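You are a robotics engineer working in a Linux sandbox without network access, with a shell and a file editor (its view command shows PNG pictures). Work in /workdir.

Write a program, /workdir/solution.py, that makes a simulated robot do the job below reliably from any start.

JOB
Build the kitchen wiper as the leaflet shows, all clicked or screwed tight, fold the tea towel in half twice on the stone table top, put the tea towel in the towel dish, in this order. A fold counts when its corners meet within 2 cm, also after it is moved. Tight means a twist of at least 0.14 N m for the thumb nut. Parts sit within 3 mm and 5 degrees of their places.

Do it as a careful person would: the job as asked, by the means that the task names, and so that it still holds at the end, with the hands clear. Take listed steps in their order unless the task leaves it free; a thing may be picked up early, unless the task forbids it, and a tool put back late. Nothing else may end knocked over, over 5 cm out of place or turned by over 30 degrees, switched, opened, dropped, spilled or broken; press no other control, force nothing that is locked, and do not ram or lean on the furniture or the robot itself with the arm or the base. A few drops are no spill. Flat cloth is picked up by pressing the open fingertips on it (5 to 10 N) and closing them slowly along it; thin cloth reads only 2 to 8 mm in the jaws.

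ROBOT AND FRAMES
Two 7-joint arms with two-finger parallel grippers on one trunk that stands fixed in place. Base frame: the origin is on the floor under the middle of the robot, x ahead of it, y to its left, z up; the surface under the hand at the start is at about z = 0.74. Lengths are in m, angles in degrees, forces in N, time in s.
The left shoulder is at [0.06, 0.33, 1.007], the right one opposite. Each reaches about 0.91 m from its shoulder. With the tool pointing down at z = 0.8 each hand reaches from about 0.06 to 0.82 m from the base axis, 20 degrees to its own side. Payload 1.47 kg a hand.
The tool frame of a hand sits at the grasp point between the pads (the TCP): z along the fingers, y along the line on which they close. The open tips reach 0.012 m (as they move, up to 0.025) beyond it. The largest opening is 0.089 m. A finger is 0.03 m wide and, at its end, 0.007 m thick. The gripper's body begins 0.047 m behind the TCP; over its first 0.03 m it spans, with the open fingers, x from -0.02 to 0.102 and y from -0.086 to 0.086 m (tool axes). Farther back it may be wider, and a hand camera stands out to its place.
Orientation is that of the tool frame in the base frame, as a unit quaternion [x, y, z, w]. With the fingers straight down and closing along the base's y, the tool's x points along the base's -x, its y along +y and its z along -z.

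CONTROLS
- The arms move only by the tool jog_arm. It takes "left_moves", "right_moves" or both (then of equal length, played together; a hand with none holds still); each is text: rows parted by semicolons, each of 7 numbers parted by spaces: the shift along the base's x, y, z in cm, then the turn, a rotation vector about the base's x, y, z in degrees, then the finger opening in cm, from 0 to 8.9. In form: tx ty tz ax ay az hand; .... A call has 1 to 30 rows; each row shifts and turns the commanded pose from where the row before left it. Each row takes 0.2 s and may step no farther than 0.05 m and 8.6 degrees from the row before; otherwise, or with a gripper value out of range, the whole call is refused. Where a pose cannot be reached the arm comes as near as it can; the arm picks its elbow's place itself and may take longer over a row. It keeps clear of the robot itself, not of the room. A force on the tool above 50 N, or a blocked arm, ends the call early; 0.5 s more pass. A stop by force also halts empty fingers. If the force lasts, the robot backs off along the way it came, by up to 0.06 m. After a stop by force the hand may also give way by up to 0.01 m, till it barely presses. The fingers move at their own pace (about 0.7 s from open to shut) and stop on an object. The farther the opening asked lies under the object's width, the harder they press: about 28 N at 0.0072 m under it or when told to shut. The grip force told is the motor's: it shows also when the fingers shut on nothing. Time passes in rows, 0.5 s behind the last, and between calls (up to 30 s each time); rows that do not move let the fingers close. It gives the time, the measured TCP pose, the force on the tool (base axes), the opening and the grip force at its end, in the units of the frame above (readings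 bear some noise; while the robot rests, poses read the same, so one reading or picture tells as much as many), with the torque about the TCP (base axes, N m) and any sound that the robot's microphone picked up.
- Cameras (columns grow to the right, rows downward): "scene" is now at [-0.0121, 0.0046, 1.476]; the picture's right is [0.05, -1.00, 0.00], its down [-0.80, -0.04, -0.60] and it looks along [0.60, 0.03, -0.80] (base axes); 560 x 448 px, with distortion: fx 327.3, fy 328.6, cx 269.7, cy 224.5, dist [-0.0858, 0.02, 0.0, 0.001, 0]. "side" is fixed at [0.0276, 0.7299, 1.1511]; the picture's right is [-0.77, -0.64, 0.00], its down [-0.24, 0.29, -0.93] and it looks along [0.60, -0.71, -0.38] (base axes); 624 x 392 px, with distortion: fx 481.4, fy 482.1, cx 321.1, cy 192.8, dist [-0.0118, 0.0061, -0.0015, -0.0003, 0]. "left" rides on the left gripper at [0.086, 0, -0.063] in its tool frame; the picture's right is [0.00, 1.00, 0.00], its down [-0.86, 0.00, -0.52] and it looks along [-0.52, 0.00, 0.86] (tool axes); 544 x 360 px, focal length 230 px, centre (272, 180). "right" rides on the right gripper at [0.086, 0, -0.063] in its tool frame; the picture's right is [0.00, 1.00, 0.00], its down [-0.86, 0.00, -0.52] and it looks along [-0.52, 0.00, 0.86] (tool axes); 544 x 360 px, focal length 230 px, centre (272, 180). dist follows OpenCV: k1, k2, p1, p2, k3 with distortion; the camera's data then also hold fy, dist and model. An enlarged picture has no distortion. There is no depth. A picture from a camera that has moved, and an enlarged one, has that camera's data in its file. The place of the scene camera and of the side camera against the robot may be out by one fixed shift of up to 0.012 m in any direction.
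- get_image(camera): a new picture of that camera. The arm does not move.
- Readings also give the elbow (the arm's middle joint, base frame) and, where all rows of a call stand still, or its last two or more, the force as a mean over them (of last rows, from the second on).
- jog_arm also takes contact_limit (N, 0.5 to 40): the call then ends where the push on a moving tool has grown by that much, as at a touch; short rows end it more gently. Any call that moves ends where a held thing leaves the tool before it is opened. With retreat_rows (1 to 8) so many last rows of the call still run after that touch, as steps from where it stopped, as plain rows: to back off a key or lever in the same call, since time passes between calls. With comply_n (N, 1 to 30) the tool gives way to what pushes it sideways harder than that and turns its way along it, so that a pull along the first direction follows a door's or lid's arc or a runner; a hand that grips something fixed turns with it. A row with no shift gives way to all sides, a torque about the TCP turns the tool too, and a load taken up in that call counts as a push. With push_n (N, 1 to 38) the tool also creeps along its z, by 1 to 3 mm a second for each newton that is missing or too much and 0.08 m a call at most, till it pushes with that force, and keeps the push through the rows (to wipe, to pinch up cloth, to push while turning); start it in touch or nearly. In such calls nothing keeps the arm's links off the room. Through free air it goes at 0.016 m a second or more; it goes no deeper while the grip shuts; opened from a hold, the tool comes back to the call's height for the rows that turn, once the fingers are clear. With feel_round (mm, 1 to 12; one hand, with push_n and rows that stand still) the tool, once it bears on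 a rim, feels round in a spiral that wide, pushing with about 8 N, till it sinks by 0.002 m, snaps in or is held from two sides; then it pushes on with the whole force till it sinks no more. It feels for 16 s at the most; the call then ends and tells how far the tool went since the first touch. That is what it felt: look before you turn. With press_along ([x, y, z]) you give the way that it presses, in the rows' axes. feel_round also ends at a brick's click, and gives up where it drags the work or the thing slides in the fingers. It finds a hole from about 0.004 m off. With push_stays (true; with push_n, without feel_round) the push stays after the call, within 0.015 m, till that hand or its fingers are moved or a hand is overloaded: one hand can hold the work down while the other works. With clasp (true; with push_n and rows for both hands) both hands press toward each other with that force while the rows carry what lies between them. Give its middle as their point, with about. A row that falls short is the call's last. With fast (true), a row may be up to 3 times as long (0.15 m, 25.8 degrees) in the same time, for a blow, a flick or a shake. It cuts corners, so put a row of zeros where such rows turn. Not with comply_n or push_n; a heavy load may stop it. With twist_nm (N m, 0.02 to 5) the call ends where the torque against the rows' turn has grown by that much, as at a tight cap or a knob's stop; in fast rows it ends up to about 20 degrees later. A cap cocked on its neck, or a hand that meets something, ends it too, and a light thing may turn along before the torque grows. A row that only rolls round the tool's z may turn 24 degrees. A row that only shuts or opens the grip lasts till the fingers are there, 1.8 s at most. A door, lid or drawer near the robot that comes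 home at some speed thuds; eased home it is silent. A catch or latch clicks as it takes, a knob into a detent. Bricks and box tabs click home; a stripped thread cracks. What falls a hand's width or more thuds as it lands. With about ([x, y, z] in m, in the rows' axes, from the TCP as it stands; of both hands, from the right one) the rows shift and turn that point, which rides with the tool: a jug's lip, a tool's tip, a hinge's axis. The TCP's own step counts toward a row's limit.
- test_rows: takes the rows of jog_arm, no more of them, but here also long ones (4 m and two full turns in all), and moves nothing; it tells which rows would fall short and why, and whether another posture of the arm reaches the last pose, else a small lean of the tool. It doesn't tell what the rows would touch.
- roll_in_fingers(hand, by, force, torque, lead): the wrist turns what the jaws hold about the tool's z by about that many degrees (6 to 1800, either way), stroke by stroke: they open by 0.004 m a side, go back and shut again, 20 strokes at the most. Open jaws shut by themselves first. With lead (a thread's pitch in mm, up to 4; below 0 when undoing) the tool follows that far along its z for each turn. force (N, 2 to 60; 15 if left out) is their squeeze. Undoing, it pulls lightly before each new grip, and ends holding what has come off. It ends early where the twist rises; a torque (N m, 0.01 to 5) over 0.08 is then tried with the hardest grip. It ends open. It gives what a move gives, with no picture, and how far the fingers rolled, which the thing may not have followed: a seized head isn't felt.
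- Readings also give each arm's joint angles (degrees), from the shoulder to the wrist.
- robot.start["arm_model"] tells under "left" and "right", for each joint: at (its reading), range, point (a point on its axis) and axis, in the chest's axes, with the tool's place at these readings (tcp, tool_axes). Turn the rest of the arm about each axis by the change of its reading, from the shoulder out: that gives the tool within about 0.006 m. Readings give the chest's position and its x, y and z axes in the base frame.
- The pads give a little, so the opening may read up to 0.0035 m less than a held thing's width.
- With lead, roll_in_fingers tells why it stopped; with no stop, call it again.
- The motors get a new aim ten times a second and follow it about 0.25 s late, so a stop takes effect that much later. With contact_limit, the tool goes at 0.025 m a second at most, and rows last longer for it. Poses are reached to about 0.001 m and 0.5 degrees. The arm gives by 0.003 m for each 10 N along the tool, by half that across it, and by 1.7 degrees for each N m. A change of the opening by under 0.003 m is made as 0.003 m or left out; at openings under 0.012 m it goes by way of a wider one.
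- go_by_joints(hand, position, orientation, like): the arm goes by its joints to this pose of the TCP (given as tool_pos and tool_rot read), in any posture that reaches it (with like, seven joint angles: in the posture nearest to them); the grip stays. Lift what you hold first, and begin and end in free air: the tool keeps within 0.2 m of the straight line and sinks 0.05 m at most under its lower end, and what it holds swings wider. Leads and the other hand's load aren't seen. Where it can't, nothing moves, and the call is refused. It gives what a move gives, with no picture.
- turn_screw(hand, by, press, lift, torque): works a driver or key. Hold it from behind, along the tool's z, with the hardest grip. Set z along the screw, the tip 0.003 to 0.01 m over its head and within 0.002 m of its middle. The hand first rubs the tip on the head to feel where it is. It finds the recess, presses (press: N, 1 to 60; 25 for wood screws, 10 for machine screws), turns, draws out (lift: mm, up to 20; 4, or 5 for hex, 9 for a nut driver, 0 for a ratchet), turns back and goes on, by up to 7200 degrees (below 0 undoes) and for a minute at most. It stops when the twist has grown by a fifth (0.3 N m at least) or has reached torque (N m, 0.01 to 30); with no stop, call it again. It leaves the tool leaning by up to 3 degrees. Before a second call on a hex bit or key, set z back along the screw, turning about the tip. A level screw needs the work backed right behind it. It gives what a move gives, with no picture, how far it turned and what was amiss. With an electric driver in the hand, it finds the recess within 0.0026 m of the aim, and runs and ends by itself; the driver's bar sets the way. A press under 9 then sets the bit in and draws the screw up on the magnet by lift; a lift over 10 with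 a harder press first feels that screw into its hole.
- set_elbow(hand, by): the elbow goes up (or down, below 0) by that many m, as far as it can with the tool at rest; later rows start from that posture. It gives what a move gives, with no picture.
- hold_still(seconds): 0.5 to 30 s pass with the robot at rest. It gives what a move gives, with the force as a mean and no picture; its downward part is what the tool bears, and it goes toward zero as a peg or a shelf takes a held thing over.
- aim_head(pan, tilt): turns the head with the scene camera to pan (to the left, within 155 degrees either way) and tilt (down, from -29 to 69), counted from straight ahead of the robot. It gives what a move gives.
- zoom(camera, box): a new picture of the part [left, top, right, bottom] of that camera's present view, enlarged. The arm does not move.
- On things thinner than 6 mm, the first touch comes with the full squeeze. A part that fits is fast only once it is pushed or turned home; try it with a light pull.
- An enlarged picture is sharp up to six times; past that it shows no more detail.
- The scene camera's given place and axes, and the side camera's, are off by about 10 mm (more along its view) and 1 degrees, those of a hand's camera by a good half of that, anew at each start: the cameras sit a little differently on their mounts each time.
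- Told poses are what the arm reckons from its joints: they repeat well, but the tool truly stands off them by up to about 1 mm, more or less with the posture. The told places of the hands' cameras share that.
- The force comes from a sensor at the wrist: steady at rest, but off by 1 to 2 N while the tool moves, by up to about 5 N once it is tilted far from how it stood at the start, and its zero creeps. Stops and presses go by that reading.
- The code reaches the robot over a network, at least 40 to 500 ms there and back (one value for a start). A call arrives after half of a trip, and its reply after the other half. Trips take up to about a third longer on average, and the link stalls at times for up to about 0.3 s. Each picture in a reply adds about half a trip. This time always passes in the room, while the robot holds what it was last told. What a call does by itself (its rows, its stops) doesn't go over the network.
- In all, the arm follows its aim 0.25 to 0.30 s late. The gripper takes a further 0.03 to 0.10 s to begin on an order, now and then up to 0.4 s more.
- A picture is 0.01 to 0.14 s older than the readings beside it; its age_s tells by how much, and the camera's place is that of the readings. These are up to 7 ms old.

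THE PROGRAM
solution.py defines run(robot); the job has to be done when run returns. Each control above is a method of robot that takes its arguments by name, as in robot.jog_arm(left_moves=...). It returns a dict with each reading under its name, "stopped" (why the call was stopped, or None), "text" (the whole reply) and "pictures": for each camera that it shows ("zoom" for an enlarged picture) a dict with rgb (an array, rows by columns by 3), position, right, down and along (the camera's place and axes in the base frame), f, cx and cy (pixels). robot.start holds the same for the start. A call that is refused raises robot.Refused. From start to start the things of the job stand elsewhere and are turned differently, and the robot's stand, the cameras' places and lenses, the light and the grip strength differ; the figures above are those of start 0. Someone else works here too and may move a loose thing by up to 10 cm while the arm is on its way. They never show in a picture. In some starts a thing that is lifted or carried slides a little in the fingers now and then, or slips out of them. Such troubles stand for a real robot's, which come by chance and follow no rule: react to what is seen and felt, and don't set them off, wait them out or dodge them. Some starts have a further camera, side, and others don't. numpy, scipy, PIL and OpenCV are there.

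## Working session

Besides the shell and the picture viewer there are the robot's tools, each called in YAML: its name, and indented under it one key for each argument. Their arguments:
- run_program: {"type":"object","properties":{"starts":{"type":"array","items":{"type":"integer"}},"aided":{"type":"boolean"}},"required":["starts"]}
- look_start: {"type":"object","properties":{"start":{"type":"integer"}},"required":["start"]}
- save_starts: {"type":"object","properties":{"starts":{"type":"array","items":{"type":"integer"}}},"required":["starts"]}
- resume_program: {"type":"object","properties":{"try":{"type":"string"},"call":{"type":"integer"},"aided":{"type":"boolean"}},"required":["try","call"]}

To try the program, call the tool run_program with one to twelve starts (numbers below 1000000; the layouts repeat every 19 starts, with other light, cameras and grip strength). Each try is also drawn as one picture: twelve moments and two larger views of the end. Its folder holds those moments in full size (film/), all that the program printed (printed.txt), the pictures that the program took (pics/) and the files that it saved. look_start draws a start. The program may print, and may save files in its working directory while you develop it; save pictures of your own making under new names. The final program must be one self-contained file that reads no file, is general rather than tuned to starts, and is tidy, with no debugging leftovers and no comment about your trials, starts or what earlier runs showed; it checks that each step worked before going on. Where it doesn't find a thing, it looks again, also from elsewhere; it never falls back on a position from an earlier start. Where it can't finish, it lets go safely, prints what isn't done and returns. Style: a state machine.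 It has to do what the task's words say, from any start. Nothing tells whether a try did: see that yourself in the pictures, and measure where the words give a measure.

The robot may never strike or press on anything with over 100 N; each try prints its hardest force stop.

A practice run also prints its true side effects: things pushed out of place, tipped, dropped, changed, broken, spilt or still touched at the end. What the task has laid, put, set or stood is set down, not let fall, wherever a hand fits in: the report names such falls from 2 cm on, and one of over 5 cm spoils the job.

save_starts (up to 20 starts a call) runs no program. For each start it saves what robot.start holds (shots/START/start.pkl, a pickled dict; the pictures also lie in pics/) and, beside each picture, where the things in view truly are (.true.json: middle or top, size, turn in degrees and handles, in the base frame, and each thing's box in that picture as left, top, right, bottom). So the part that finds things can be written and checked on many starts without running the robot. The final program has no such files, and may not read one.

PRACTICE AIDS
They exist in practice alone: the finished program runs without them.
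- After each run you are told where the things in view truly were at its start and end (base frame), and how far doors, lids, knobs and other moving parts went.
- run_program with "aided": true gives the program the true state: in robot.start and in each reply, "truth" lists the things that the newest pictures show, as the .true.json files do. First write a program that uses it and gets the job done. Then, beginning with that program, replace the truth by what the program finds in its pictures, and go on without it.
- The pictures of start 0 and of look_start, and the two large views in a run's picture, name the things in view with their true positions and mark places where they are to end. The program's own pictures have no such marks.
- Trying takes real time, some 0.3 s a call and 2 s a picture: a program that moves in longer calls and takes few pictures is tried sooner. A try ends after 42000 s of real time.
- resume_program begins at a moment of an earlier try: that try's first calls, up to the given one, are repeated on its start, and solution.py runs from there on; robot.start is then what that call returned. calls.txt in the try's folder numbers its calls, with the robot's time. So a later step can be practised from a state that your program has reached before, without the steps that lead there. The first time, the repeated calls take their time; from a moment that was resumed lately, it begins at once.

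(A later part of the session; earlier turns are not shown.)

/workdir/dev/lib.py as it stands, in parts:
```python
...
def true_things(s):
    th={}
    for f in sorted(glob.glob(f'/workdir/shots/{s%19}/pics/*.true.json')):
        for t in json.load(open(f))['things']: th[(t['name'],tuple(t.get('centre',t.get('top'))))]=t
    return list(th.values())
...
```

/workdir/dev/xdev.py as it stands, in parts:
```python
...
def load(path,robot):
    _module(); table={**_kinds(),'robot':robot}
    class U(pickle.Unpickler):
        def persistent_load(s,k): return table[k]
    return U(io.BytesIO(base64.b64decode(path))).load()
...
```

```bash
cd /workdir/dev; cat p2_vision.py
```

```text
# ---------------------------------------------------------------- pictures and outlines

CAMERA_AXES = np.array([[0.0, -0.8565, -0.5162], [1.0, 0.0, 0.0], [0.0, -0.5162, 0.8565]])
NOMINAL_MOUNT = Frame(CAMERA_IN_TOOL, CAMERA_AXES)
NO_ERROR = Frame(np.zeros(3))

# Mixes of red, green and blue that are high on a part and low round it. The table is (1, 1, 1).
RED, YELLOW, BLUE = (1.0, -1.0, 0.0), (0.5, 0.5, -1.0), (-1.2, 0.0, 2.0)
BRIGHT, DARK, STEEL = (0.33, 0.34, 0.33), (-0.33, -0.34, -0.33), (-1.0, 1.0, 0.0)


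def ring(radius, z, x=0.0, y=0.0, count=32):
    """Points of a level circle; lengths in mm."""
    angles = np.linspace(0, 2 * np.pi, count, endpoint=False)
    return np.c_[x + radius * np.cos(angles), y + radius * np.sin(angles), np.full(count, z)] * MM


def turned(profile, x=0.0, y=0.0, count=32):
    """A convex solid of revolution from (radius, height) pairs in mm."""
    return np.vstack([ring(radius, z, x, y, count) for radius, z in profile])


def block(xs, ys, zs):
    """The corners of a box; lengths in mm."""
    return np.array(list(itertools.product(xs, ys, zs)), float) * MM


def gripper_blocks(opening):
    """Boxes round the fingers, their links and the gripper's body, in the tool frame."""
    half, tip = opening / 2 / MM, tip_length(opening) / MM
    blocks = [block((-40, 38), (-45, 45), (-120, -62))]
    for side in (-1, 1):
        blocks.append(block((-16, 16), (side * half, side * (half + 9)), (tip - 60, tip)))
        blocks.append(block((-17, 17), (side * (half + 4), side * (half + 30)), (-70, tip - 40)))
    return blocks


@dataclass
class Shape:
    """Convex solids whose outline shows in a picture, holes in them, and solids that only hide.

    `details` are shapes of another colour on it; they help to place it but need not be seen.
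    `play` is how far its pieces may stand off one another.
    """

    solids: list
    mixes: tuple
    holes: list = field(default_factory=list)
    blinds: list = field(default_factory=list)
    details: list = field(default_factory=list)
    play: float = 0.0

    @property
    def points(self):
        return np.vstack(self.solids + self.holes)


def inside_convex(polygon, points, margin):
    """Which points lie in a counter-clockwise convex polygon that is grown by the margin."""
    edges = np.roll(polygon, -1, axis=0) - polygon
    normals = np.c_[edges[:, 1], -edges[:, 0]] / (np.hypot(*edges.T)[:, None] + 1e-9)
    return (points @ normals.T - (polygon * normals).sum(axis=1)).max(axis=1) < margin


def hull_order(pixels):
    return cv2.convexHull(pixels.astype(np.float32), returnPoints=False)[:, 0]


class View:
    """A picture with its camera's geometry and with colours relative to the table top."""

    def __init__(self, picture, error=NO_ERROR, opening=None, white=None):
        axes = np.array([picture[axis] for axis in ("right", "down", "along")], float).T
        self.told = Frame(np.array(picture["position"], float),
                          Rotation.from_matrix(axes).as_matrix())
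        self.camera = self.told @ error
        self.focal = float(picture["f"])
        self.centre = np.array([picture["cx"], picture["cy"]], float) - 0.5
        self.rgb = np.asarray(picture["rgb"])[..., :3].astype(np.float32)
        self.size = np.array(self.rgb.shape[1::-1])
        self.tool = self.told @ NOMINAL_MOUNT.inverse()
        self.blinds = [] if opening is None else [self.tool.world(points)
                                                  for points in gripper_blocks(opening)]
        self.picture, self.opening = picture, opening
        self.white = self.table_colour() if white is None else white
        self.colour = self.rgb / self.white

    def table_colour(self):
        pixels = cv2.blur(self.rgb, (5, 5))[::4, ::4].reshape(-1, 3) + 1.0
        red, green, blue = pixels.T
        stone = (abs(red / green - 1.05) < 0.14) & (abs(blue / green - 0.89) < 0.13) & (green > 60)
        if stone.mean() < 0.02:
            return np.array([135.0, 130.0, 118.0], np.float32)
        return np.median(pixels[stone], axis=0)

    def project(self, points, camera=None):
        local = (camera or self.camera).local(points)
        return self.centre + self.focal * local[..., :2] / np.maximum(local[..., 2:], 0.005)

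    def rays(self, pixels):
        flat = (np.asarray(pixels, float) - self.centre) / self.focal
        return np.concatenate([flat, np.ones_like(flat[..., :1])], axis=-1) @ self.camera.axes.T

    def on_level(self, pixels, z):
        """Where the rays through these pixels meet a level plane."""
        rays = self.rays(pixels)
        return self.camera.pos + rays * (z - self.camera.pos[2]) / np.minimum(rays[..., 2:], -1e-3)

    def pixel_size(self, point):
        return self.camera.local(point)[2] / self.focal

    def hull(self, points):
        pixels = self.project(points)
        return pixels[hull_order(pixels)]

    def shows(self, pixels, blinds=(), border=2.0):
        """Which pixels lie in the picture and behind neither the gripper nor the blinds."""
        free = np.all((pixels > border) & (pixels < self.size - 1 - border), axis=1)
        for points in [*self.blinds, *blinds]:
            free &= ~inside_convex(self.hull(points), pixels, 3.0)
        return free

    def outline(self, shape, frame, blinds=(), count=260):
        """Points on a shape's visible outline, each as weights of two of the shape's points."""
        pieces = shape.solids + shape.holes
        pixels = self.project(frame.world(shape.points))
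        firsts = np.cumsum([0] + [len(piece) for piece in pieces])
        loops = [first + hull_order(pixels[first:last]) for first, last in zip(firsts, firsts[1:])]
        start = np.concatenate(loops)
        end = np.concatenate([np.roll(loop, -1) for loop in loops])
        owner = np.concatenate([np.full(len(loop), index) for index, loop in enumerate(loops)])
        edges = pixels[end] - pixels[start]
        lengths = np.hypot(*edges.T) + 1e-9
        marks = np.cumsum(lengths)
        along = np.arange(1.0, marks[-1], max(1.5, min(marks[-1] / count, 6.0)))
        edge = np.searchsorted(marks, along)
        share = (1 - (marks[edge] - along) / lengths[edge])[:, None]
        start, end, owner = start[edge], end[edge], owner[edge]
        normals = np.c_[edges[edge, 1], -edges[edge, 0]] / lengths[edge, None]
        normals[owner >= len(shape.solids)] *= -1
        places = self.project(frame.world(shape.points[start] * (1 - share)
                                          + shape.points[end] * share))
        keep = self.shows(places, [*blinds, *map(frame.world, shape.blinds)])
        for index, loop in enumerate(loops[:len(shape.solids)]):
            others = (owner != index) & (owner < len(shape.solids))
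            keep &= ~(others & inside_convex(pixels[loop], places, 1.0))
        return start[keep], end[keep], share[keep], places[keep], normals[keep]

    def edges_near(self, places, normals, mixes, reach):
        """Along each normal, the offset and the height of the best step out of the part."""
        blur = max(0.8, reach / 10)
        offsets = np.arange(-math.ceil(reach) - 1, math.ceil(reach) + 1.1, 0.5)
        grid = (places[:, None] + offsets[:, None] * normals[:, None]).astype(np.float32)
        profiles = cv2.remap(cv2.GaussianBlur(self.colour, (0, 0), blur), grid[..., 0],
                             grid[..., 1], cv2.INTER_LINEAR, borderMode=cv2.BORDER_REPLICATE)
        falls = (profiles[:, :-4] - profiles[:, 4:]) @ np.array(mixes).T
        falls, offsets = falls.max(axis=2) * (blur + 0.7), offsets[2:-2]
        best = np.argmax(falls[:, 1:-1] * (1 - 0.4 * (offsets[1:-1] / reach) ** 2), axis=1) + 1
        before, peak, after = (falls[np.arange(len(best)), best + k] for k in (-1, 0, 1))
        bend = np.minimum(before - 2 * peak + after, -1e-6)
        return offsets[best] + 0.5 * np.clip((before - after) / (2 * bend), -1, 1), peak


@dataclass
class Match:
    """Outline points of a shape and the edges that were found for them in one view."""

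    view: View
    points: np.ndarray
    normals: np.ndarray
    targets: np.ndarray
    sought: int
    pixel: float

    @classmethod
    def find(cls, view, shape, frame, reach, blinds=()):
        start, end, share, places, normals = view.outline(shape, frame, blinds)
        points = shape.points[start] * (1 - share) + shape.points[end] * share
        pixel = max(view.pixel_size(frame.world(shape.points.mean(axis=0))), 0.05 * MM)
        if len(points) == 0:
            return cls(view, points, normals, places, 0, pixel)
        offsets, heights = view.edges_near(places, normals, shape.mixes, max(reach / pixel, 2.0))
        clear = heights > 0.07
        targets = places + offsets[:, None] * normals
        return cls(view, points[clear], normals[clear], targets[clear], len(points), pixel)

    def misses(self, frame, camera=None):
        """How far the outline lies from the edges, in mm."""
        places = self.view.project(frame.world(self.points), camera)
        return ((places - self.targets) * self.normals).sum(axis=1) * self.pixel / MM

    def hits(self, frame, tolerance):
        return int(np.sum(abs(self.misses(frame)) < max(tolerance, 0.9 * self.pixel) / MM))


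def nudged(frame, change):
    """The frame shifted (mm) and turned (degrees) about its own origin, in the base's axes."""
    return Frame(frame.pos + np.asarray(change[:3]) * MM, turn_by(change[3:]) @ frame.axes)


ON_TABLE = (30.0, 30.0, 0.0, 0.0, 0.0, 20.0)


def fit_shape(shape, frame, views, freedom=ON_TABLE, reach=4 * MM, blinds=(), tolerance=0.45 * MM):
    """Move a shape until its outline lies on the edges; returns its frame and the share that fits.

    `freedom` is the expected error of the guess in x, y, z (mm) and about x, y, z (degrees).
    """
    freedom = np.array(freedom, float)
    free = freedom > 0
    guess, values = frame, np.zeros(free.sum())

    def placed(values):
        change = np.zeros(6)
        change[free] = values
        return nudged(guess, change)

    def residuals(values):
        frame = placed(values)
        return np.concatenate([match.misses(frame) for match in matches]
                              + [0.5 * values / freedom[free]])

    for span in np.geomspace(reach, 0.7 * MM + shape.play, 4):
        outlines = [Match.find(view, shape, frame, span, blinds) for view in views]
        if sum(len(match.points) for match in outlines) < 12:
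            return frame, 0.0
        matches = outlines + [Match.find(view, detail, frame, span, blinds)
                              for view in views for detail in shape.details]
        values = optimize.least_squares(residuals, values, loss="cauchy", max_nfev=25,
                                        f_scale=span / MM / 4).x
        frame = placed(values)
    return frame, sum(m.hits(frame, tolerance + shape.play) for m in outlines) / sum(m.sought for m in outlines)


def follow_shape(shape, frame, view, freedom=ON_TABLE, blinds=(), least_merit=0.6):
    """The frame of a known thing that may have moved a little, or None if it is not there."""
    best, best_merit = None, least_merit
    for slack in (1, 2.5, 6):
        found, merit = fit_shape(shape, frame, [view], slack * np.array(freedom), slack * 3.5 * MM, blinds, MM)
        if merit > best_merit:
            best, best_merit = found, merit + 0.03
        if merit > 0.85:
            break
    log("  follow", round(best_merit - 0.03, 2), slack, round(merit, 2), (found.pos - frame.pos) * 1000, rotation_vector(found.axes @ frame.axes.T).round(1))
    draw(view, [(shape, best or found, blinds)], f"look{COUNT[0]}.png")
    return best
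```

View /workdir/pics/m.png

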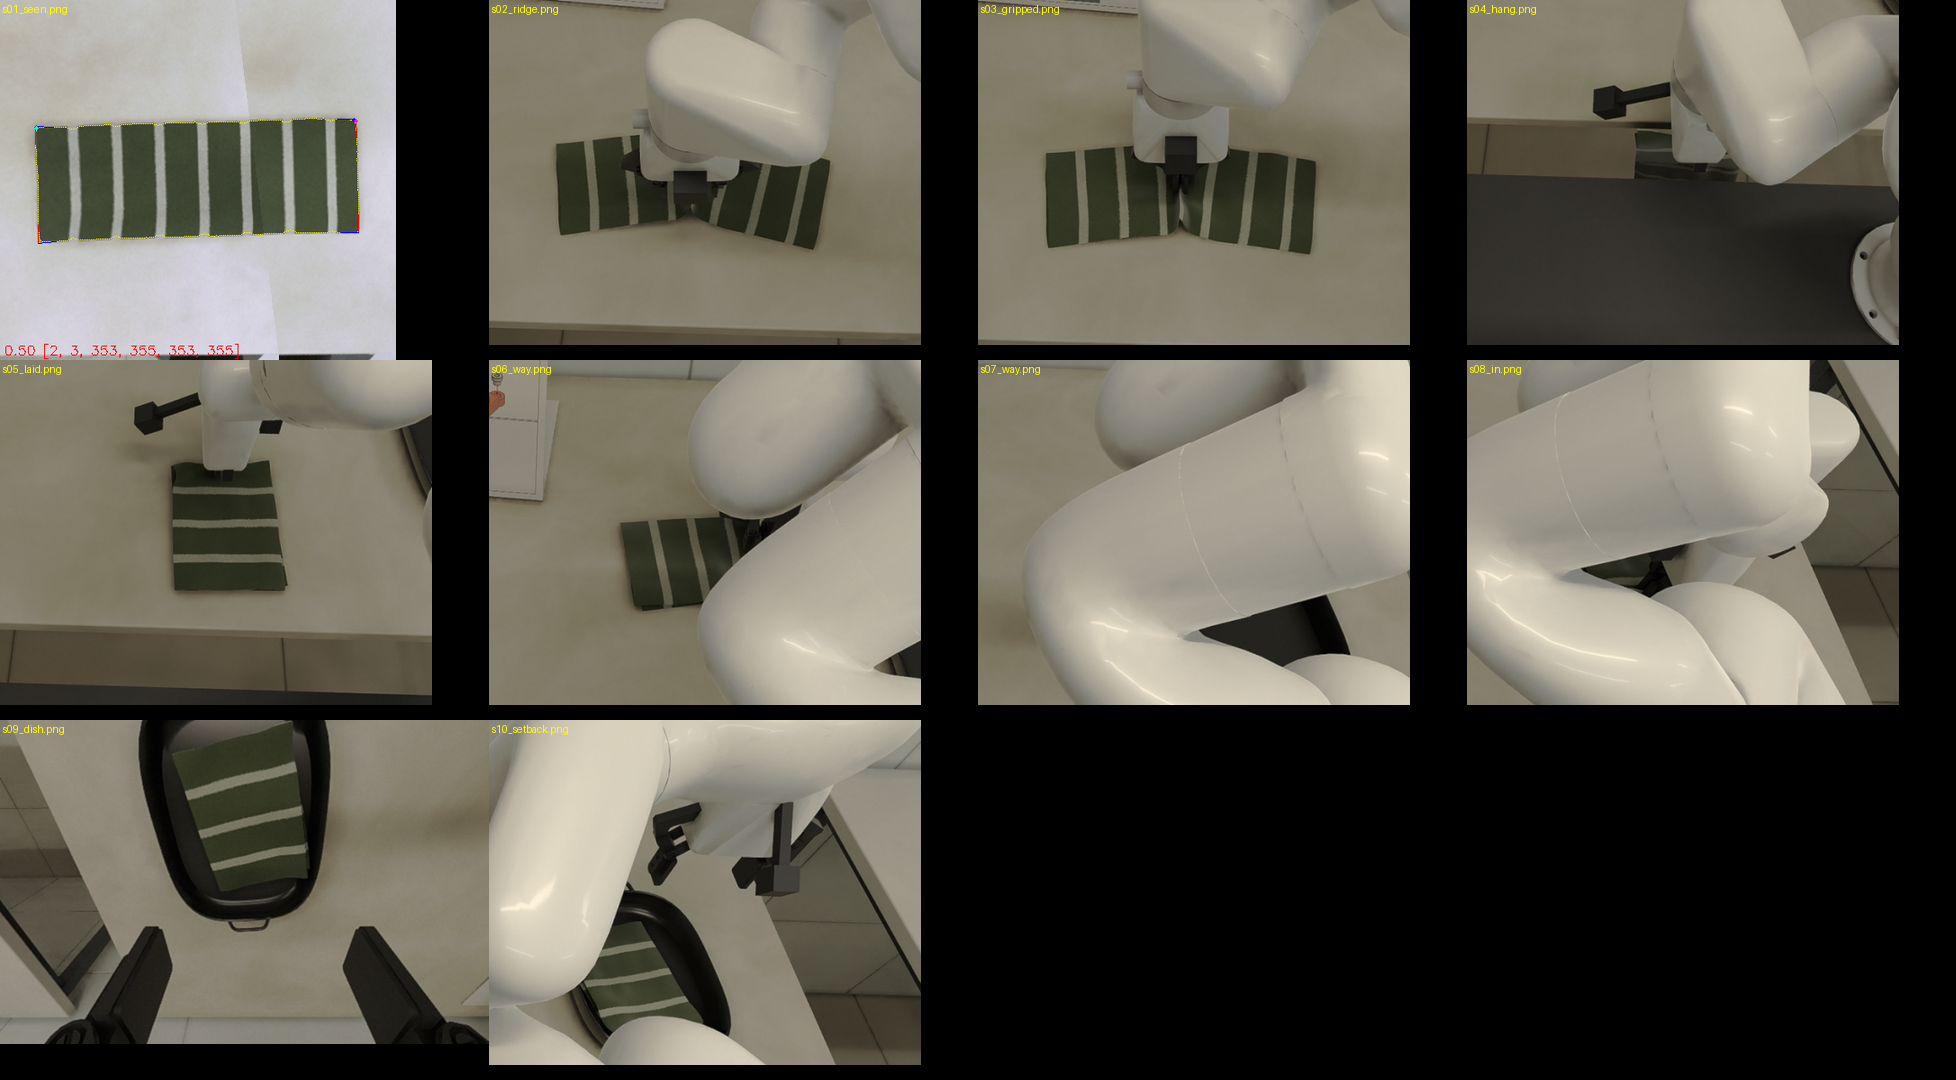

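```bash
cd /workdir/dev; cat p6_wiper.py
```

```text
# ---------------------------------------------------------------- building the wiper

HEAD_ROOMS = [block((-127, 127), (-34, 26), (0,)), block((-22, 22), (-34, 36), (0,))]
WIPER_ROOMS = HEAD_ROOMS + [block((-36, 36), (0, 210), (0,))]
WORK_POINTS = np.array([(-108, 0, 0), (108, 0, 0), (0, EYE, 0)]) * MM
SNAP_KINDS, PRESSES = (BUTTON, PAD, EYELET), (14, 22, 30, 38)
ASIDE = 0.36
SNUG, TIGHT = 0.08, 0.19
STROKE_END, NUT_OPENING = ROLL_MARGIN + 10, 0.030


def intrudes(points, places, yaw, rooms):
    """For each place, whether one of the points lies in the rooms of a thing put there."""
    axes = turn_z(yaw)[:2, :2]
    local = (points[:, :2] @ axes)[None] - (places[:, :2] @ axes)[:, None]
    return np.any([np.all((local > room[0, :2]) & (local < room[-1, :2]), axis=2).any(axis=1) for room in rooms], axis=0)


def room_round(kind, margin):
    low, high = kind.tops.min(axis=0) - margin, kind.tops.max(axis=0) + margin
    return block((low[0], high[0]), (low[1], high[1]), (0,)) / MM


def thinned(points, step=0.008):
    return points[np.unique((points[:, :2] / step).round(), axis=0, return_index=True)[1]]


class Builder:
    """Knows how each step of the leaflet is done. The left hand builds; the right one may fetch."""

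    def __init__(self, hands):
        self.hands, self.bench = hands, hands.bench
        self.arm = hands.body.left
        self.step = 0
        self.site = None

    @property
    def seat(self):
        return SEATS[self.step]

    @property
    def snapped(self):
        return any("snap" in sound or "click" in sound for sound in self.hands.body.sounds)

    def places(self):
        grid = np.meshgrid(np.arange(self.bench.front, 0.76, 0.015), np.arange(-0.2, self.bench.left_end, 0.015), TABLE_Z)
        return np.stack(grid, axis=-1).reshape(-1, 3)

    def has_room(self, places, yaw, rooms, obstacles):
        """For each place, whether the rooms lie on the table, short of the leaflet and of the obstacles."""
        corners = places[:, None] + np.vstack(rooms) @ turn_z(yaw).T
        fits = ((corners[..., 0] > self.bench.front + 0.005) & (corners[..., 1] < self.bench.left_end)
                & (self.bench.leaflet.foot.local(corners)[..., 0] < -0.04)).all(axis=1)
        fits[fits] = ~intrudes(thinned(obstacles), places[fits], yaw, rooms)
        return fits

    def reach_cost(self, points):
        reach = np.hypot(*np.moveaxis(points - self.arm.shoulder, -1, 0)[:2])
        return (np.maximum(reach - 0.58, 0) / 0.1) ** 2 + (np.maximum(0.33 - reach, 0) / 0.07) ** 2 \
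            + 100 * ((reach > 0.69) | (reach < 0.25))

    def site_cost(self, places, yaw, whole, ignored):
        """How much trouble it is to build at each place, up to the buttons or the whole wiper."""
        rooms = [room + 0.003 * np.sign(room) for room in (WIPER_ROOMS if whole else HEAD_ROOMS)]
        cost = 100.0 * ~self.has_room(places, yaw, rooms, np.vstack([self.bench.towel, self.bench.dish.tops]))
        cost += self.reach_cost(places[:, None] + WORK_POINTS[:2 + whole] @ turn_z(yaw).T).max(axis=1)
        for part in self.bench.parts:
            if part.kind is not ignored:
                own = rooms if part.kind in (NUT, PAD, EYELET) else rooms[:len(HEAD_ROOMS)]
                cost += (1 if part.kind.is_round else 8) * intrudes(thinned(part.tops, 0.004), places, yaw, own)
        azimuths = np.degrees(np.arctan2(*(places - self.arm.shoulder)[:, 1::-1].T))
        return cost + whole * np.maximum(abs(wrap(yaw + 90 - azimuths)) - 130, 0) / 20

    def choose_site(self):
        """The place for the coming steps that is easy to reach and needs the fewest things moved."""
        here, options = self.bench.work.frame, []
        choices = [(here.pos[None], here.yaw + turn, True) for turn in ((0, 180) if self.step == 0 else (0,))]
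        near = self.places()[self.reach_cost(self.places()) < 1]
        for places, yaw, stays in choices + [(near, yaw, False) for yaw in range(0, 360, 15)]:
            ignored = self.seat.kind if stays else None
            cost = self.site_cost(places, yaw, True, ignored)
            if self.step < HANDLE_STEP:
                cost = np.minimum(cost, self.site_cost(places, yaw, False, ignored) + 1.2)
            if not stays:
                cost += 1 + np.hypot(*(places - here.pos)[:, :2].T) + abs(wrap(yaw - here.yaw, 360 if self.step else 180)) / 360
            options.append((cost.min(), Frame.level(places[np.argmin(cost)], yaw)))
        cost, self.site = min(options, key=lambda option: option[0])
        log("site", round(cost, 2), self.site.pos, round(self.site.yaw), "from", here.pos, round(here.yaw))
        if cost > 50:
            raise Setback("there is no room to build the wiper")

    @property
    def rooms(self):
        return HEAD_ROOMS if self.step < HANDLE_STEP else WIPER_ROOMS

    def fetching_grasp(self, part):
        """The best grasp by either hand; a leaning hand reaches farther."""
        for awkward in (False, True):
            grasps = [grasp for arm in self.hands.body.arms for grasp in self.hands.grasps(part, arm, awkward)]
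            if grasps:
                return min(grasps, key=lambda grasp: grasp.cost + 5 * (grasp.arm is not self.arm))
        raise Setback(f"no hand can get at the {part.kind.name}")

    def free_spot(self, grasp):
        """A place near the held part, off the building site, where the left hand can grip it well."""
        part = grasp.part
        rooms = [room_round(part.kind, 0.028 if part.kind.is_round else 0.012)]
        site = self.site.world([point for room in (WIPER_ROOMS if part.kind in (NUT, PAD, EYELET) else HEAD_ROOMS) for point in
                                itertools.product(*(np.arange(low, high + 1e-6, 0.012) for low, high in zip(room[0], room[-1])))])
        obstacles, options = np.vstack([self.bench.obstacles(part, sheet=False), site]), []
        start = grasp.frame.yaw
        for turn in range(-180, 180, 15):
            places = self.places()
            places = places[self.has_room(places, start + turn, rooms, obstacles)]
            for place in places[np.argsort(np.hypot(*(places - part.frame.pos)[:, :2].T))][::3]:
                spot = Part(part.kind, Frame.level(place, start + turn))
                radial = not part.kind.is_round and abs(wrap(
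                    spot.frame.yaw + part.kind.grip_yaw - self.arm.azimuth(spot.middle), 180)) < 40
                cost = distance(spot.middle, part.middle) / 0.1 + abs(turn) / 90 + self.reach_cost(spot.middle)
                if cost < 50 and not radial and can_take(grasp.arm, grasp.tool_for(spot.frame)):
                    options.append((cost, spot.frame))
        for _, frame in sorted(options, key=lambda option: option[0]):
            if hand_gaps(grasp.tool_for(frame), grasp.opening, self.bench.obstacles(part)).min() > 4 * MM:
                return frame
        raise Setback(f"there is no free spot for the {part.kind.name}")

    def in_the_way(self, frame):
        return [part for part in self.bench.parts if intrudes(part.tops, frame.pos[None], frame.yaw, self.rooms)[0]]

    def site_frames(self):
        """The frames that the work may have on its site; the bare head is the same either way round."""
        return [self.site @ Frame.level([0, 0, 0], turn) for turn in ((0, 180) if self.step == 0 else (0,))]

    def move_work(self):
        """Put the work on its site, or halfway where the wrist cannot turn it that far."""
        self.hands.pick(self.bench.work, self.fetching_grasp)
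        grasp = self.hands.load
        goals = [frame for frame in self.site_frames() if can_take(grasp.arm, grasp.tool_for(frame))]
        goal = min(goals, key=lambda frame: abs(grasp.arm.roll(grasp.tool_for(frame)) - grasp.arm.roll(grasp.tool)), default=None)
        self.hands.put_down(goal or self.free_spot(grasp))

    def set_aside(self):
        """Put the finished wiper where it leaves the most room for the towel."""
        self.hands.pick(self.bench.work, self.fetching_grasp)
        grasp, options = self.hands.load, []
        obstacles = self.bench.obstacles(grasp.part, sheet=False)
        for yaw in range(0, 360, 15):
            places = self.places()
            for place in places[self.has_room(places, yaw, WIPER_ROOMS, obstacles)]:
                frame = Frame.level(place, yaw)
                tool = grasp.tool_for(frame)
                if can_take(grasp.arm, tool, 0.03) and self.reach_cost(tool.pos) < 1:
                    turn = abs(grasp.arm.roll(tool) - grasp.arm.roll(grasp.tool))
                    options.append((min(frame.world(np.vstack(WIPER_ROOMS))[:, 1].min(), ASIDE) - turn / 4000, frame))
        self.hands.put_down(max(options, key=lambda option: option[0], default=(0, grasp.part.frame))[1])

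    def work_is_on_site(self):
        work = self.bench.work
        for frame in self.site_frames():
            if distance(work.frame.pos, frame.pos) < 0.006 and abs(wrap(work.frame.yaw - frame.yaw)) < 3:
                work.frame = Frame.level(work.frame.pos, work.frame.yaw + self.site.yaw - frame.yaw)
                return True
        return False

    def seat_frames(self, grasp, margin=8.0):
        """The frames that the part may have on its seat and that the hand can give it, best first."""
        obstacles = self.bench.leaflet.sheet(60, 45)
        frames = [frame for frame in self.seat.frames(self.bench.work.frame)
                  if can_take(self.arm, grasp.tool_for(frame))
                  and abs(self.arm.roll(grasp.tool_for(frame)) - 180) < 180 - ROLL_MARGIN - margin
                  and hand_gaps(grasp.tool_for(frame), grasp.opening, obstacles).min() > 0.008]
        return sorted(frames, key=lambda frame: abs(self.arm.roll(grasp.tool_for(frame)) - 180))

    def fitting_grasps(self, part):
        """The grasps with which the left hand can put the part on its seat, best first."""
        grasps = [replace(grasp, fits=True) for grasp in self.hands.grasps(part, self.arm) if self.seat_frames(grasp)]
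        return sorted(grasps, key=lambda grasp: grasp.cost + abs(
            self.arm.roll(grasp.tool_for(self.seat_frames(grasp)[0])) - self.arm.roll(grasp.tool)) / 60)

    def best_grasp(self, part):
        return (self.fitting_grasps(part) or [self.fetching_grasp(part)])[0]

    def next_part(self):
        parts = [part for part in self.bench.parts if part.kind is self.seat.kind]
        if not parts:
            raise Lost(f"a {self.seat.kind.name} is missing")
        return min(parts, key=lambda part: distance(part.middle, self.bench.work.middle) + (not self.fitting_grasps(part)))

    def bring(self):
        """Measure the work from beside the held part; returns the part's frame on its seat."""
        hands, work, grasp = self.hands, self.bench.work, self.hands.load
        above = (self.seat.entry + 12) * MM
        for _ in range(3):
            before = work.frame
            hands.carry(self.seat_frame(grasp).raised(above).shifted(before.axes @ self.seat.aside * MM))
            hands.look_at(self.arm, work, bearer_shape(self.step), Part(grasp.part.kind, grasp.frame).solids)
            if distance(before.pos, work.frame.pos) < 0.008:
                break
        if any(self.seat.aside):
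            hands.carry(self.seat_frame(grasp).raised(above))
        hands.measure_hold()
        return self.seat_frame(grasp)

    def seat_frame(self, grasp):
        frames = self.seat_frames(grasp, 0.0)
        if not frames:
            raise Setback(f"the hand cannot bring the {grasp.part.kind.name} to its place")
        return frames[0]

    def insert(self, frame):
        """Lower the held part onto its pegs; returns whether it went on."""
        arm, seat = self.arm, self.seat
        seated = self.hands.load.tool_for(frame)
        self.hands.move_load(arm.path([seated.raised((seat.entry + 10) * MM)]))
        self.hands.body.sounds.clear()
        arm.come_down_to(seated.raised((seat.entry + 3) * MM))
        log("  off", (arm.pose.pos - seated.pos) * 1000, rotation_vector(arm.pose.axes @ seated.axes.T))
        bottom = Frame(at_height(arm.aim.pos, seated.pos[2] - MM), arm.aim.axes)
        for _ in range(3):
            touch = arm.lower(bottom, 5, 0.002) - MM
            log("  left", (arm.pose.pos - seated.pos) * 1000)
            if seat.kind in SNAP_KINDS or touch > seat.rest * MM:
                arm.push(10)
                log("  pushed", (arm.pose.pos - seated.pos) * 1000)
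            left = arm.pose.pos[2] - seated.pos[2]
            if left < seat.rest * MM or touch - left < 4 * MM:
                break
        if not grips(arm, seat.kind):
            raise Lost(f"the {seat.kind.name} slipped out of the fingers")
        return left < seat.rest * MM

    def over_top(self, height):
        """The pose with shut fingertips this high over the top of the seated part."""
        top = self.bench.work.frame.world((np.add(self.seat.place, self.seat.press_at) + self.seat.kind.height * UP) * MM)
        return tool_frame(top + (tip_length(0.0) + height) * UP, yaw_and_lean(self.arm.aim)[0])

    def feel_top(self):
        """Touch the part's top with shut fingers; returns how much too high it stands."""
        arm = self.arm
        arm.reach(self.over_top(0.014))
        arm.stay(opening=0.0)
        excess = arm.lower(self.over_top(-0.003), 4, 0.003) - 0.003
        log("  top", excess * 1000)
        return excess

    def press_home(self):
        """Press on the part's top, harder and harder, until it snaps in; returns whether it is home."""
        arm = self.arm
        self.feel_top()
        for before, force in zip((0, *PRESSES), PRESSES):
            arm.push(force, before)
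            if self.snapped:
                break
        excess = arm.pose.pos[2] - self.over_top(0).pos[2]
        log("  pressed", force, self.snapped, excess * 1000)
        arm.back_off(0.03)
        return self.snapped or abs(excess + 0.8 * MM) < 0.6 * MM

    def stroke(self, angle, rate, push, twist):
        """Turn the nut, pressing so that the work cannot turn along; returns whether it got stuck."""
        arm = self.arm
        arm.stay(opening=0.0)
        if not grips(arm, NUT):
            raise Lost("the thumb nut is not between the fingers")
        unloaded = arm.aim.pos
        arm.move(arm.aim.shifted(arm.drawn_in(push) - GIVE * push * UP))
        stopped = arm.spin(min(angle, arm.roll(arm.aim) - STROKE_END), rate, twist_nm=twist)["stopped"]
        plate = self.seat.frames(self.bench.work.frame)[0].pos[2]
        scraping = arm.pose.pos[2] - tip_length(arm.width) < plate + 0.7 * MM
        arm.move(Frame(unloaded, arm.aim.axes))
        arm.stay(opening=NUT_OPENING)
        return "torque" in (stopped or "") and not scraping

    def screw_down(self):
        """Run the nut down its stud in long strokes, then tighten it slowly."""
        arm, place = self.arm, self.seat.frames(self.bench.work.frame)[0].pos
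        grip = place + (tip_length(NUT.grip_width * MM) + 0.0065) * UP
        if self.hands.load:
            self.hands.load = None
            self.stroke(360, 23, 11, SNUG)
        else:
            arm.reach(tool_frame(grip + 0.025 * UP, yaw_and_lean(arm.aim)[0]), opening=NUT_OPENING)
            if arm.lower(tool_frame(grip, yaw_and_lean(arm.aim)[0]), 4) > 2 * MM:
                raise Lost("the fingers met something on their way to the thumb nut")
        snug, slow_strokes = False, 0
        for _ in range(18):
            arm.move(tool_frame(grip, yaw_and_lean(arm.aim)[0]))
            arm.spin(min(0.0, arm.roll(arm.aim) - (STROKE_END + 45 if snug else 360 - STROKE_END)))
            if not snug:
                snug = self.stroke(360, 23, 11, SNUG)
            elif self.stroke(40, 2.5, 16, TIGHT):
                return
            else:
                slow_strokes += 1
                snug = slow_strokes % 2 == 1
        raise Setback("the thumb nut does not get tight")

    def go_to_seat(self):
        """Bring the empty hand over the place of this step."""
        seat = self.seat
        for frame in seat.frames(self.bench.work.frame):
            point = frame.world(np.array([*seat.kind.grip_point, 0]) * MM)
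            tool = tool_frame(at_height(point, TRAVEL_Z), frame.yaw + seat.kind.grip_yaw)
            for pose in (tool, tool @ Frame.level([0, 0, 0], 180)):
                if can_take(self.arm, pose) and hand_gaps(pose, WIDE_OPEN, self.bench.obstacles()).min() > 0.005:
                    return self.hands.go(self.arm, pose, 0.04)
        raise Setback("the hand cannot get over the work")

    def height_on_seat(self):
        """How far over its place the part of this step is seen on the work; None if it is not there."""
        work, kind = self.bench.work, self.seat.kind
        seen = Part(work.kind if kind.is_round else WORK_KINDS[self.step + 1], work.frame)
        self.hands.look_at(self.arm, seen, bearer_shape(self.step) if kind.is_round else seen.kind.shape)
        work.frame = seen.frame
        if not kind.is_round:
            return 0.0
        place = self.seat.frames(work.frame)[0]
        view = self.hands.eyes[self.arm].look(place.world(kind.close_shape.points), 0.012)
        frame = follow_shape(kind.close_shape, place, view, (0.3, 0.3, 3, 0, 0, 0))
        if frame is not None and distance(frame.pos, place.pos) < 3 * MM:
            return frame.pos[2] - place.pos[2]
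        return None

    def part_is_unaccounted_for(self):
        """Whether the table holds one part fewer of this step's kind than the steps left need."""
        kind, place = self.seat.kind, self.seat.frames(self.bench.work.frame)[0]
        self.bench.parts = [part for part in self.bench.parts
                            if part.kind is not kind or distance(part.frame.pos, place.pos) > 0.006]
        return sum(part.kind is kind for part in self.bench.parts) < sum(seat.kind is kind for seat in SEATS[self.step:])
```

```bash
cd /workdir/dev; cat lib.py | head -60; grep -n -A14 "^DISH" p3_parts.py; grep size ../runs/05[1-9]_start6/log.txt | head -4; python3 - <<'E'
import json,glob,numpy as np
for s in range(19):
    T={}
    for f in glob.glob(f'/workdir/shots/{s}/pics/*.true.json'):
        d=json.load(open(f)); d=d if isinstance(d,list) else d.get('things',d)
        for t in d: T.setdefault(t['name'],t)
    if s==0: print(list(T))
    tab=[t for n,t in T.items() if 'table' in n or 'top' in n]
    d=T.get('towel dish')
    print(s,[ (np.round(t.get('centre',t.get('top',0)),3).tolist()) for t in tab], d and (np.round(d['centre'],3).tolist(),d['yaw']))
E
```

```text
import glob,os,pickle,json,sys
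_d=os.path.dirname(os.path.abspath(__file__))
for _f in sorted(glob.glob(_d+'/p[0-9]*.py')):
    exec(compile(open(_f).read(),_f,'exec'))
np.set_printoptions(precision=4,suppress=True,linewidth=170)
from PIL import Image
def overlay(view,items,scale=2):
    im=cv2.resize(np.clip(view.colour*140,0,255).astype(np.uint8),None,fx=scale,fy=scale,interpolation=cv2.INTER_CUBIC)
    for shape,frame,*bl in items:
        for p in view.outline(shape,frame,*bl)[3]:
            cv2.circle(im,tuple(np.round(((p+0.5)*scale-0.5)*8).astype(int).tolist()),6,(0,255,0),-1,cv2.LINE_AA,3)
    return im
def sheet(ims,cols=3,out='/workdir/pics/m.png',scale=1):
    if scale!=1: ims=[cv2.resize(i,None,fx=scale,fy=scale,interpolation=cv2.INTER_AREA) for i in ims]
    h=max(i.shape[0] for i in ims); w=max(i.shape[1] for i in ims)
    W=np.zeros((h*((len(ims)+cols-1)//cols),w*min(cols,len(ims)),3),np.uint8)
    for j,i in enumerate(ims): W[h*(j//cols):h*(j//cols)+i.shape[0],w*(j%cols):w*(j%cols)+i.shape[1]]=i
    Image.fromarray(W).save(out)
def load_pic(path):
    p=json.load(open(path[:-4]+'.json')); p['rgb']=np.array(Image.open(path).convert('RGB')); return p
def true_things(s):
    th={}
    for f in sorted(glob.glob(f'/workdir/shots/{s%19}/pics/*.true.json')):
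        for t in json.load(open(f))['things']: th[(t['name'],tuple(t.get('centre',t.get('top'))))]=t
    return list(th.values())
def true_frame(t):
    f=Frame.level(at_height(t['centre'],0.74),t['yaw'])
    o={'rubber strip':4,'wiper handle':-93.75}.get(t['name'],0)
    return Frame(f.world([0,o*MM,0]),f.axes)
log=print
def load_ck(path):
    table={'dish':DISH,**{'k%d'%i:k for i,k in enumerate(KINDS)},**{'w%d'%i:k for i,k in enumerate(WORK_KINDS) if i},**{'s%d'%i:k for i,k in enumerate(SEATS)},'robot':None}
    class U(pickle.Unpickler):
        def persistent_load(s,k): return table[k]
        def find_class(s,m,n): return globals()[n] if n in globals() and not m.startswith(('numpy','scipy','builtins','copyreg')) else super().find_class(m,n)
    return U(open('/workdir/runs/'+path,'rb')).load()
def draw(*a): pass
COUNT=[0]
def shot(*a): pass
def seen(*a): pass
114:DISH_SOLID = np.vstack([ring(radius, z, x, y, 24) for x, y in itertools.product((-57, 57), (-20, 20))
115-                        for radius, z in ((77, 33), (77, 30), (63, 0))])
116:DISH = Kind("towel dish", 1, Shape([DISH_SOLID], (DARK,), play=1.5 * MM),
117-            [DISH_SOLID, block((-160, 160), (-35, 35), (28, 36))], "black", 33, 194, long_axis=0, reversible=True)
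118-KINDS = (HEAD, STRIP, BAR, HANDLE, BUTTON, NUT, PAD, EYELET)
119-
120-
121-@dataclass(eq=False)
122-class Part:
123-    kind: Kind
124-    frame: Frame
125-    merit: float = 0.0
126-
127-    @property
128-    def middle(self):
129-        return self.frame.world(np.array([*self.kind.grip_point, self.kind.height / 2]) * MM)
130-
../runs/053_start6/log.txt:  size [355.5276 125.4846 355.8956 126.4592]
../runs/053_start6/log.txt:  size [126.2229 160.8049 131.046  181.1191]
../runs/054_start6/log.txt:  size [355.5276 125.4846 355.8956 126.4592]
../runs/054_start6/log.txt:  size [125.911  166.6206 130.4268 170.1823]
['wiper head', 'rubber strip', 'clamp bar', 'wiper handle', 'black button', 'thumb nut', 'grip pad', 'hanging eyelet', 'tea towel', 'stone table top', 'towel dish']Traceback (most recent call last):
  File "<stdin>", line 10, in <module>
KeyError: 'centre'
```

```bash
cd /workdir/dev; cat > t_geo.py <<'E'
exec(open('lib.py').read())
for s in range(19):
    T={t['name']:t for t in true_things(s)}
    d=T['towel dish']; tab=T['stone table top']
    if s==0: print(d,tab)
    p=d.get('centre',d.get('top')); q=tab.get('centre',tab.get('top'))
    xf=q[0]-0.35
    print(s,'xf %.3f dish %.3f %.3f dx %.3f'%(xf,p[0],p[1],p[0]-xf),d.get('yaw'),'table y %.2f'%q[1], 'hang dist %.3f'%math.hypot(xf-0.03-0.06,p[1]+0.33),'end dist %.3f'%math.hypot(p[0]+0.075-0.06,p[1]+0.33))
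E
python3 t_geo.py
```

```text
{'name': 'towel dish', 'top': [0.526, -0.503, 0.744], 'size': [0.164, 0.23], 'yaw': -99.0} {'name': 'stone table top', 'top': [0.69, -0.05, 0.74], 'size': [1.38, 0.7], 'yaw': -90.0}
0 xf 0.340 dish 0.526 -0.503 dx 0.186 -99.0 table y -0.05 hang dist 0.304 end dist 0.568
1 xf 0.440 dish 0.683 -0.496 dx 0.243 -88.0 table y -0.05 hang dist 0.387 end dist 0.717
2 xf 0.340 dish 0.607 -0.492 dx 0.267 -104.0 table y -0.05 hang dist 0.298 end dist 0.643
3 xf 0.290 dish 0.527 -0.444 dx 0.237 -98.0 table y 0.00 hang dist 0.230 end dist 0.554
4 xf 0.390 dish 0.697 -0.456 dx 0.307 -106.0 table y 0.00 hang dist 0.325 end dist 0.723
5 xf 0.290 dish 0.600 -0.483 dx 0.310 -89.0 table y -0.05 hang dist 0.252 end dist 0.634
6 xf 0.240 dish 0.483 -0.445 dx 0.243 -84.0 table y 0.00 hang dist 0.189 end dist 0.511
7 xf 0.340 dish 0.607 -0.598 dx 0.267 -81.0 table y -0.15 hang dist 0.367 end dist 0.677
8 xf 0.340 dish 0.633 -0.375 dx 0.293 -99.0 table y 0.05 hang dist 0.254 end dist 0.650
9 xf 0.390 dish 0.630 -0.602 dx 0.240 -74.0 table y -0.15 hang dist 0.405 end dist 0.700
10 xf 0.340 dish 0.664 -0.504 dx 0.324 -104.0 table y -0.05 hang dist 0.305 end dist 0.701
11 xf 0.240 dish 0.476 -0.460 dx 0.236 -110.0 table y 0.00 hang dist 0.198 end dist 0.508
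12 xf 0.340 dish 0.555 -0.493 dx 0.215 -86.0 table y -0.05 hang dist 0.298 end dist 0.593
13 xf 0.390 dish 0.592 -0.456 dx 0.202 -92.0 table y -0.05 hang dist 0.325 end dist 0.620
14 xf 0.390 dish 0.616 -0.408 dx 0.226 -95.0 table y 0.05 hang dist 0.310 end dist 0.636
15 xf 0.290 dish 0.515 -0.453 dx 0.225 -107.0 table y 0.00 hang dist 0.235 end dist 0.544
16 xf 0.290 dish 0.495 -0.450 dx 0.205 -111.0 table y 0.00 hang dist 0.233 end dist 0.524
17 xf 0.390 dish 0.659 -0.486 dx 0.269 -77.0 table y -0.05 hang dist 0.338 end dist 0.692
18 xf 0.290 dish 0.569 -0.433 dx 0.279 -93.0 table y 0.00 hang dist 0.225 end dist 0.593
```

```bash
cd /workdir/dev; sed -n 118,410p p3_parts.py | grep -n -A75 "^class Plan"; cat sub.py
```

```text
105:class Plan:
106-    """A view redrawn as seen from straight above; rows run along x and columns along y."""
107-
108-    def __init__(self, view, low, high, z, step=MM, blinds=()):
109-        self.low, self.z, self.step = np.array(low[:2], float), z, step
110-        rows, columns = (np.arange(a, b, step) for a, b in zip(low[:2], high[:2]))
111-        points = np.stack(np.broadcast_arrays(rows[:, None], columns, z), axis=-1)
112-        u, v = np.moveaxis(view.project(points).astype(np.float32), -1, 0)
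113-        free = np.full(view.rgb.shape[:2], 255, np.uint8)
114-        for blind in [*view.blinds, *blinds]:
115-            cv2.fillConvexPoly(free, np.clip(view.hull(blind), -2e4, 2e4).astype(np.int32), 0)
116-        rays = points - view.camera.pos
117-        self.slant = np.hypot(rays[..., 0], rays[..., 1]) / -rays[..., 2]
118-        self.seen = (self.slant < 2.2) & (cv2.remap(free, u, v, cv2.INTER_LINEAR) == 255)
119-        shrink = max(0.5, 0.4 * step / view.pixel_size(view.on_level(view.size / 2, z)))
120-        self.raw = cv2.remap(cv2.GaussianBlur(view.colour, (0, 0), shrink), u, v, cv2.INTER_LINEAR)
121-        self.colour = self.raw / self.bare_top()
122-
123-    def take_in(self, other):
124-        """Take over what another plan of the same area shows from more nearly above."""
125-        better = other.seen & (~self.seen | (other.slant < self.slant))
126-        for layer in ("raw", "colour", "slant", "seen"):
127-            getattr(self, layer)[better] = getattr(other, layer)[better]
128-        return self
129-
130-    def bare_top(self):
131-        """The colour that the table top has at each place, shadows included."""
132-        red, green, blue = np.moveaxis(self.raw, -1, 0)
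133-        stone = self.seen & (green > 0.62) & (abs(red - green) < 0.08) & (abs(blue - green + 0.03) < 0.1)
134-        size = (int(0.07 / self.step) | 1,) * 2
135-        weight = stone.astype(np.float32)
136-        total = cv2.blur(self.raw * weight[..., None], size)
137-        return (total + 0.02) / (cv2.blur(weight, size)[..., None] + 0.02)
138-
139-    def point(self, column, row):
140-        return np.array([*(self.low + self.step * np.array([row, column])), self.z])
141-
142-    def points(self, mask):
143-        return np.c_[self.low + self.step * np.argwhere(mask), np.full(int(mask.sum()), self.z)]
144-
145-    def pixels(self, points):
146-        return ((np.asarray(points)[..., :2] - self.low) / self.step)[..., ::-1]
147-
148-    def sample(self, mask, points):
149-        """A mask's values at these points; it is empty beyond the plan."""
150-        columns, rows = np.moveaxis(self.pixels(points), -1, 0)
151-        return ndimage.map_coordinates(mask, [rows, columns], order=0)
152-
153-    def mask(self, colour):
154-        red, green, blue = np.moveaxis(self.colour, -1, 0)
155-        if colour == "red":
156-            found = (red - green > 0.3) & (green - blue < 0.28) & (red > 1.45 * green)
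157-        elif colour == "yellow":
158-            found = (green - blue > 0.28) & (red > 0.97 * green)
159-        elif colour == "blue":
160-            found = blue - red > 0.09 + 0.05 * green
161-        elif colour == "green":
162-            found = (green - red > 0.055 * (green + 0.1)) & (green - blue > 0.11 * (green + 0.1)) & (green < 0.8)
163-        elif colour == "dull":
164-            found = (green < 0.68) & (red < green + 0.06)
165-        elif colour == "black":
166-            found = (self.colour.max(axis=2) < 0.58) & (red < green + 0.1) & (blue > 0.8 * green)
167-        else:
168-            found = self.white_rings()
169-        return found & self.seen
170-
171-    def white_rings(self):
172-        """Discs round the places where a bright ring encloses a darker hole."""
173-        light = self.colour[..., 2] * 0.5 + self.colour[..., 1] * 0.5
174-        scale = MM / self.step
175-        hole, inner, outer = (np.pad(disc(r * scale), math.ceil(10 * scale) - math.ceil(r * scale))
176-                              .astype(np.float32) for r in (3, 6, 10))
177-        band = (outer - inner) / (outer - inner).sum()
178-        rim = cv2.filter2D(light, -1, band)
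179-        unevenness = np.sqrt(np.maximum(cv2.filter2D(light ** 2, -1, band) - rim ** 2, 0))
180-        depth = rim - cv2.filter2D(light, -1, hole / hole.sum())
def sub(f,*pairs):
    s=open(f).read()
    for a,b in pairs:
        assert a in s,(f,a)
        s=s.replace(a,b)
    open(f,'w').write(s)
def between(f,a,b,new):
    s=open(f).read(); i=s.index(a); j=s.index(b,i) if b else len(s)
    open(f,'w').write(s[:i]+new+s[j:])
```

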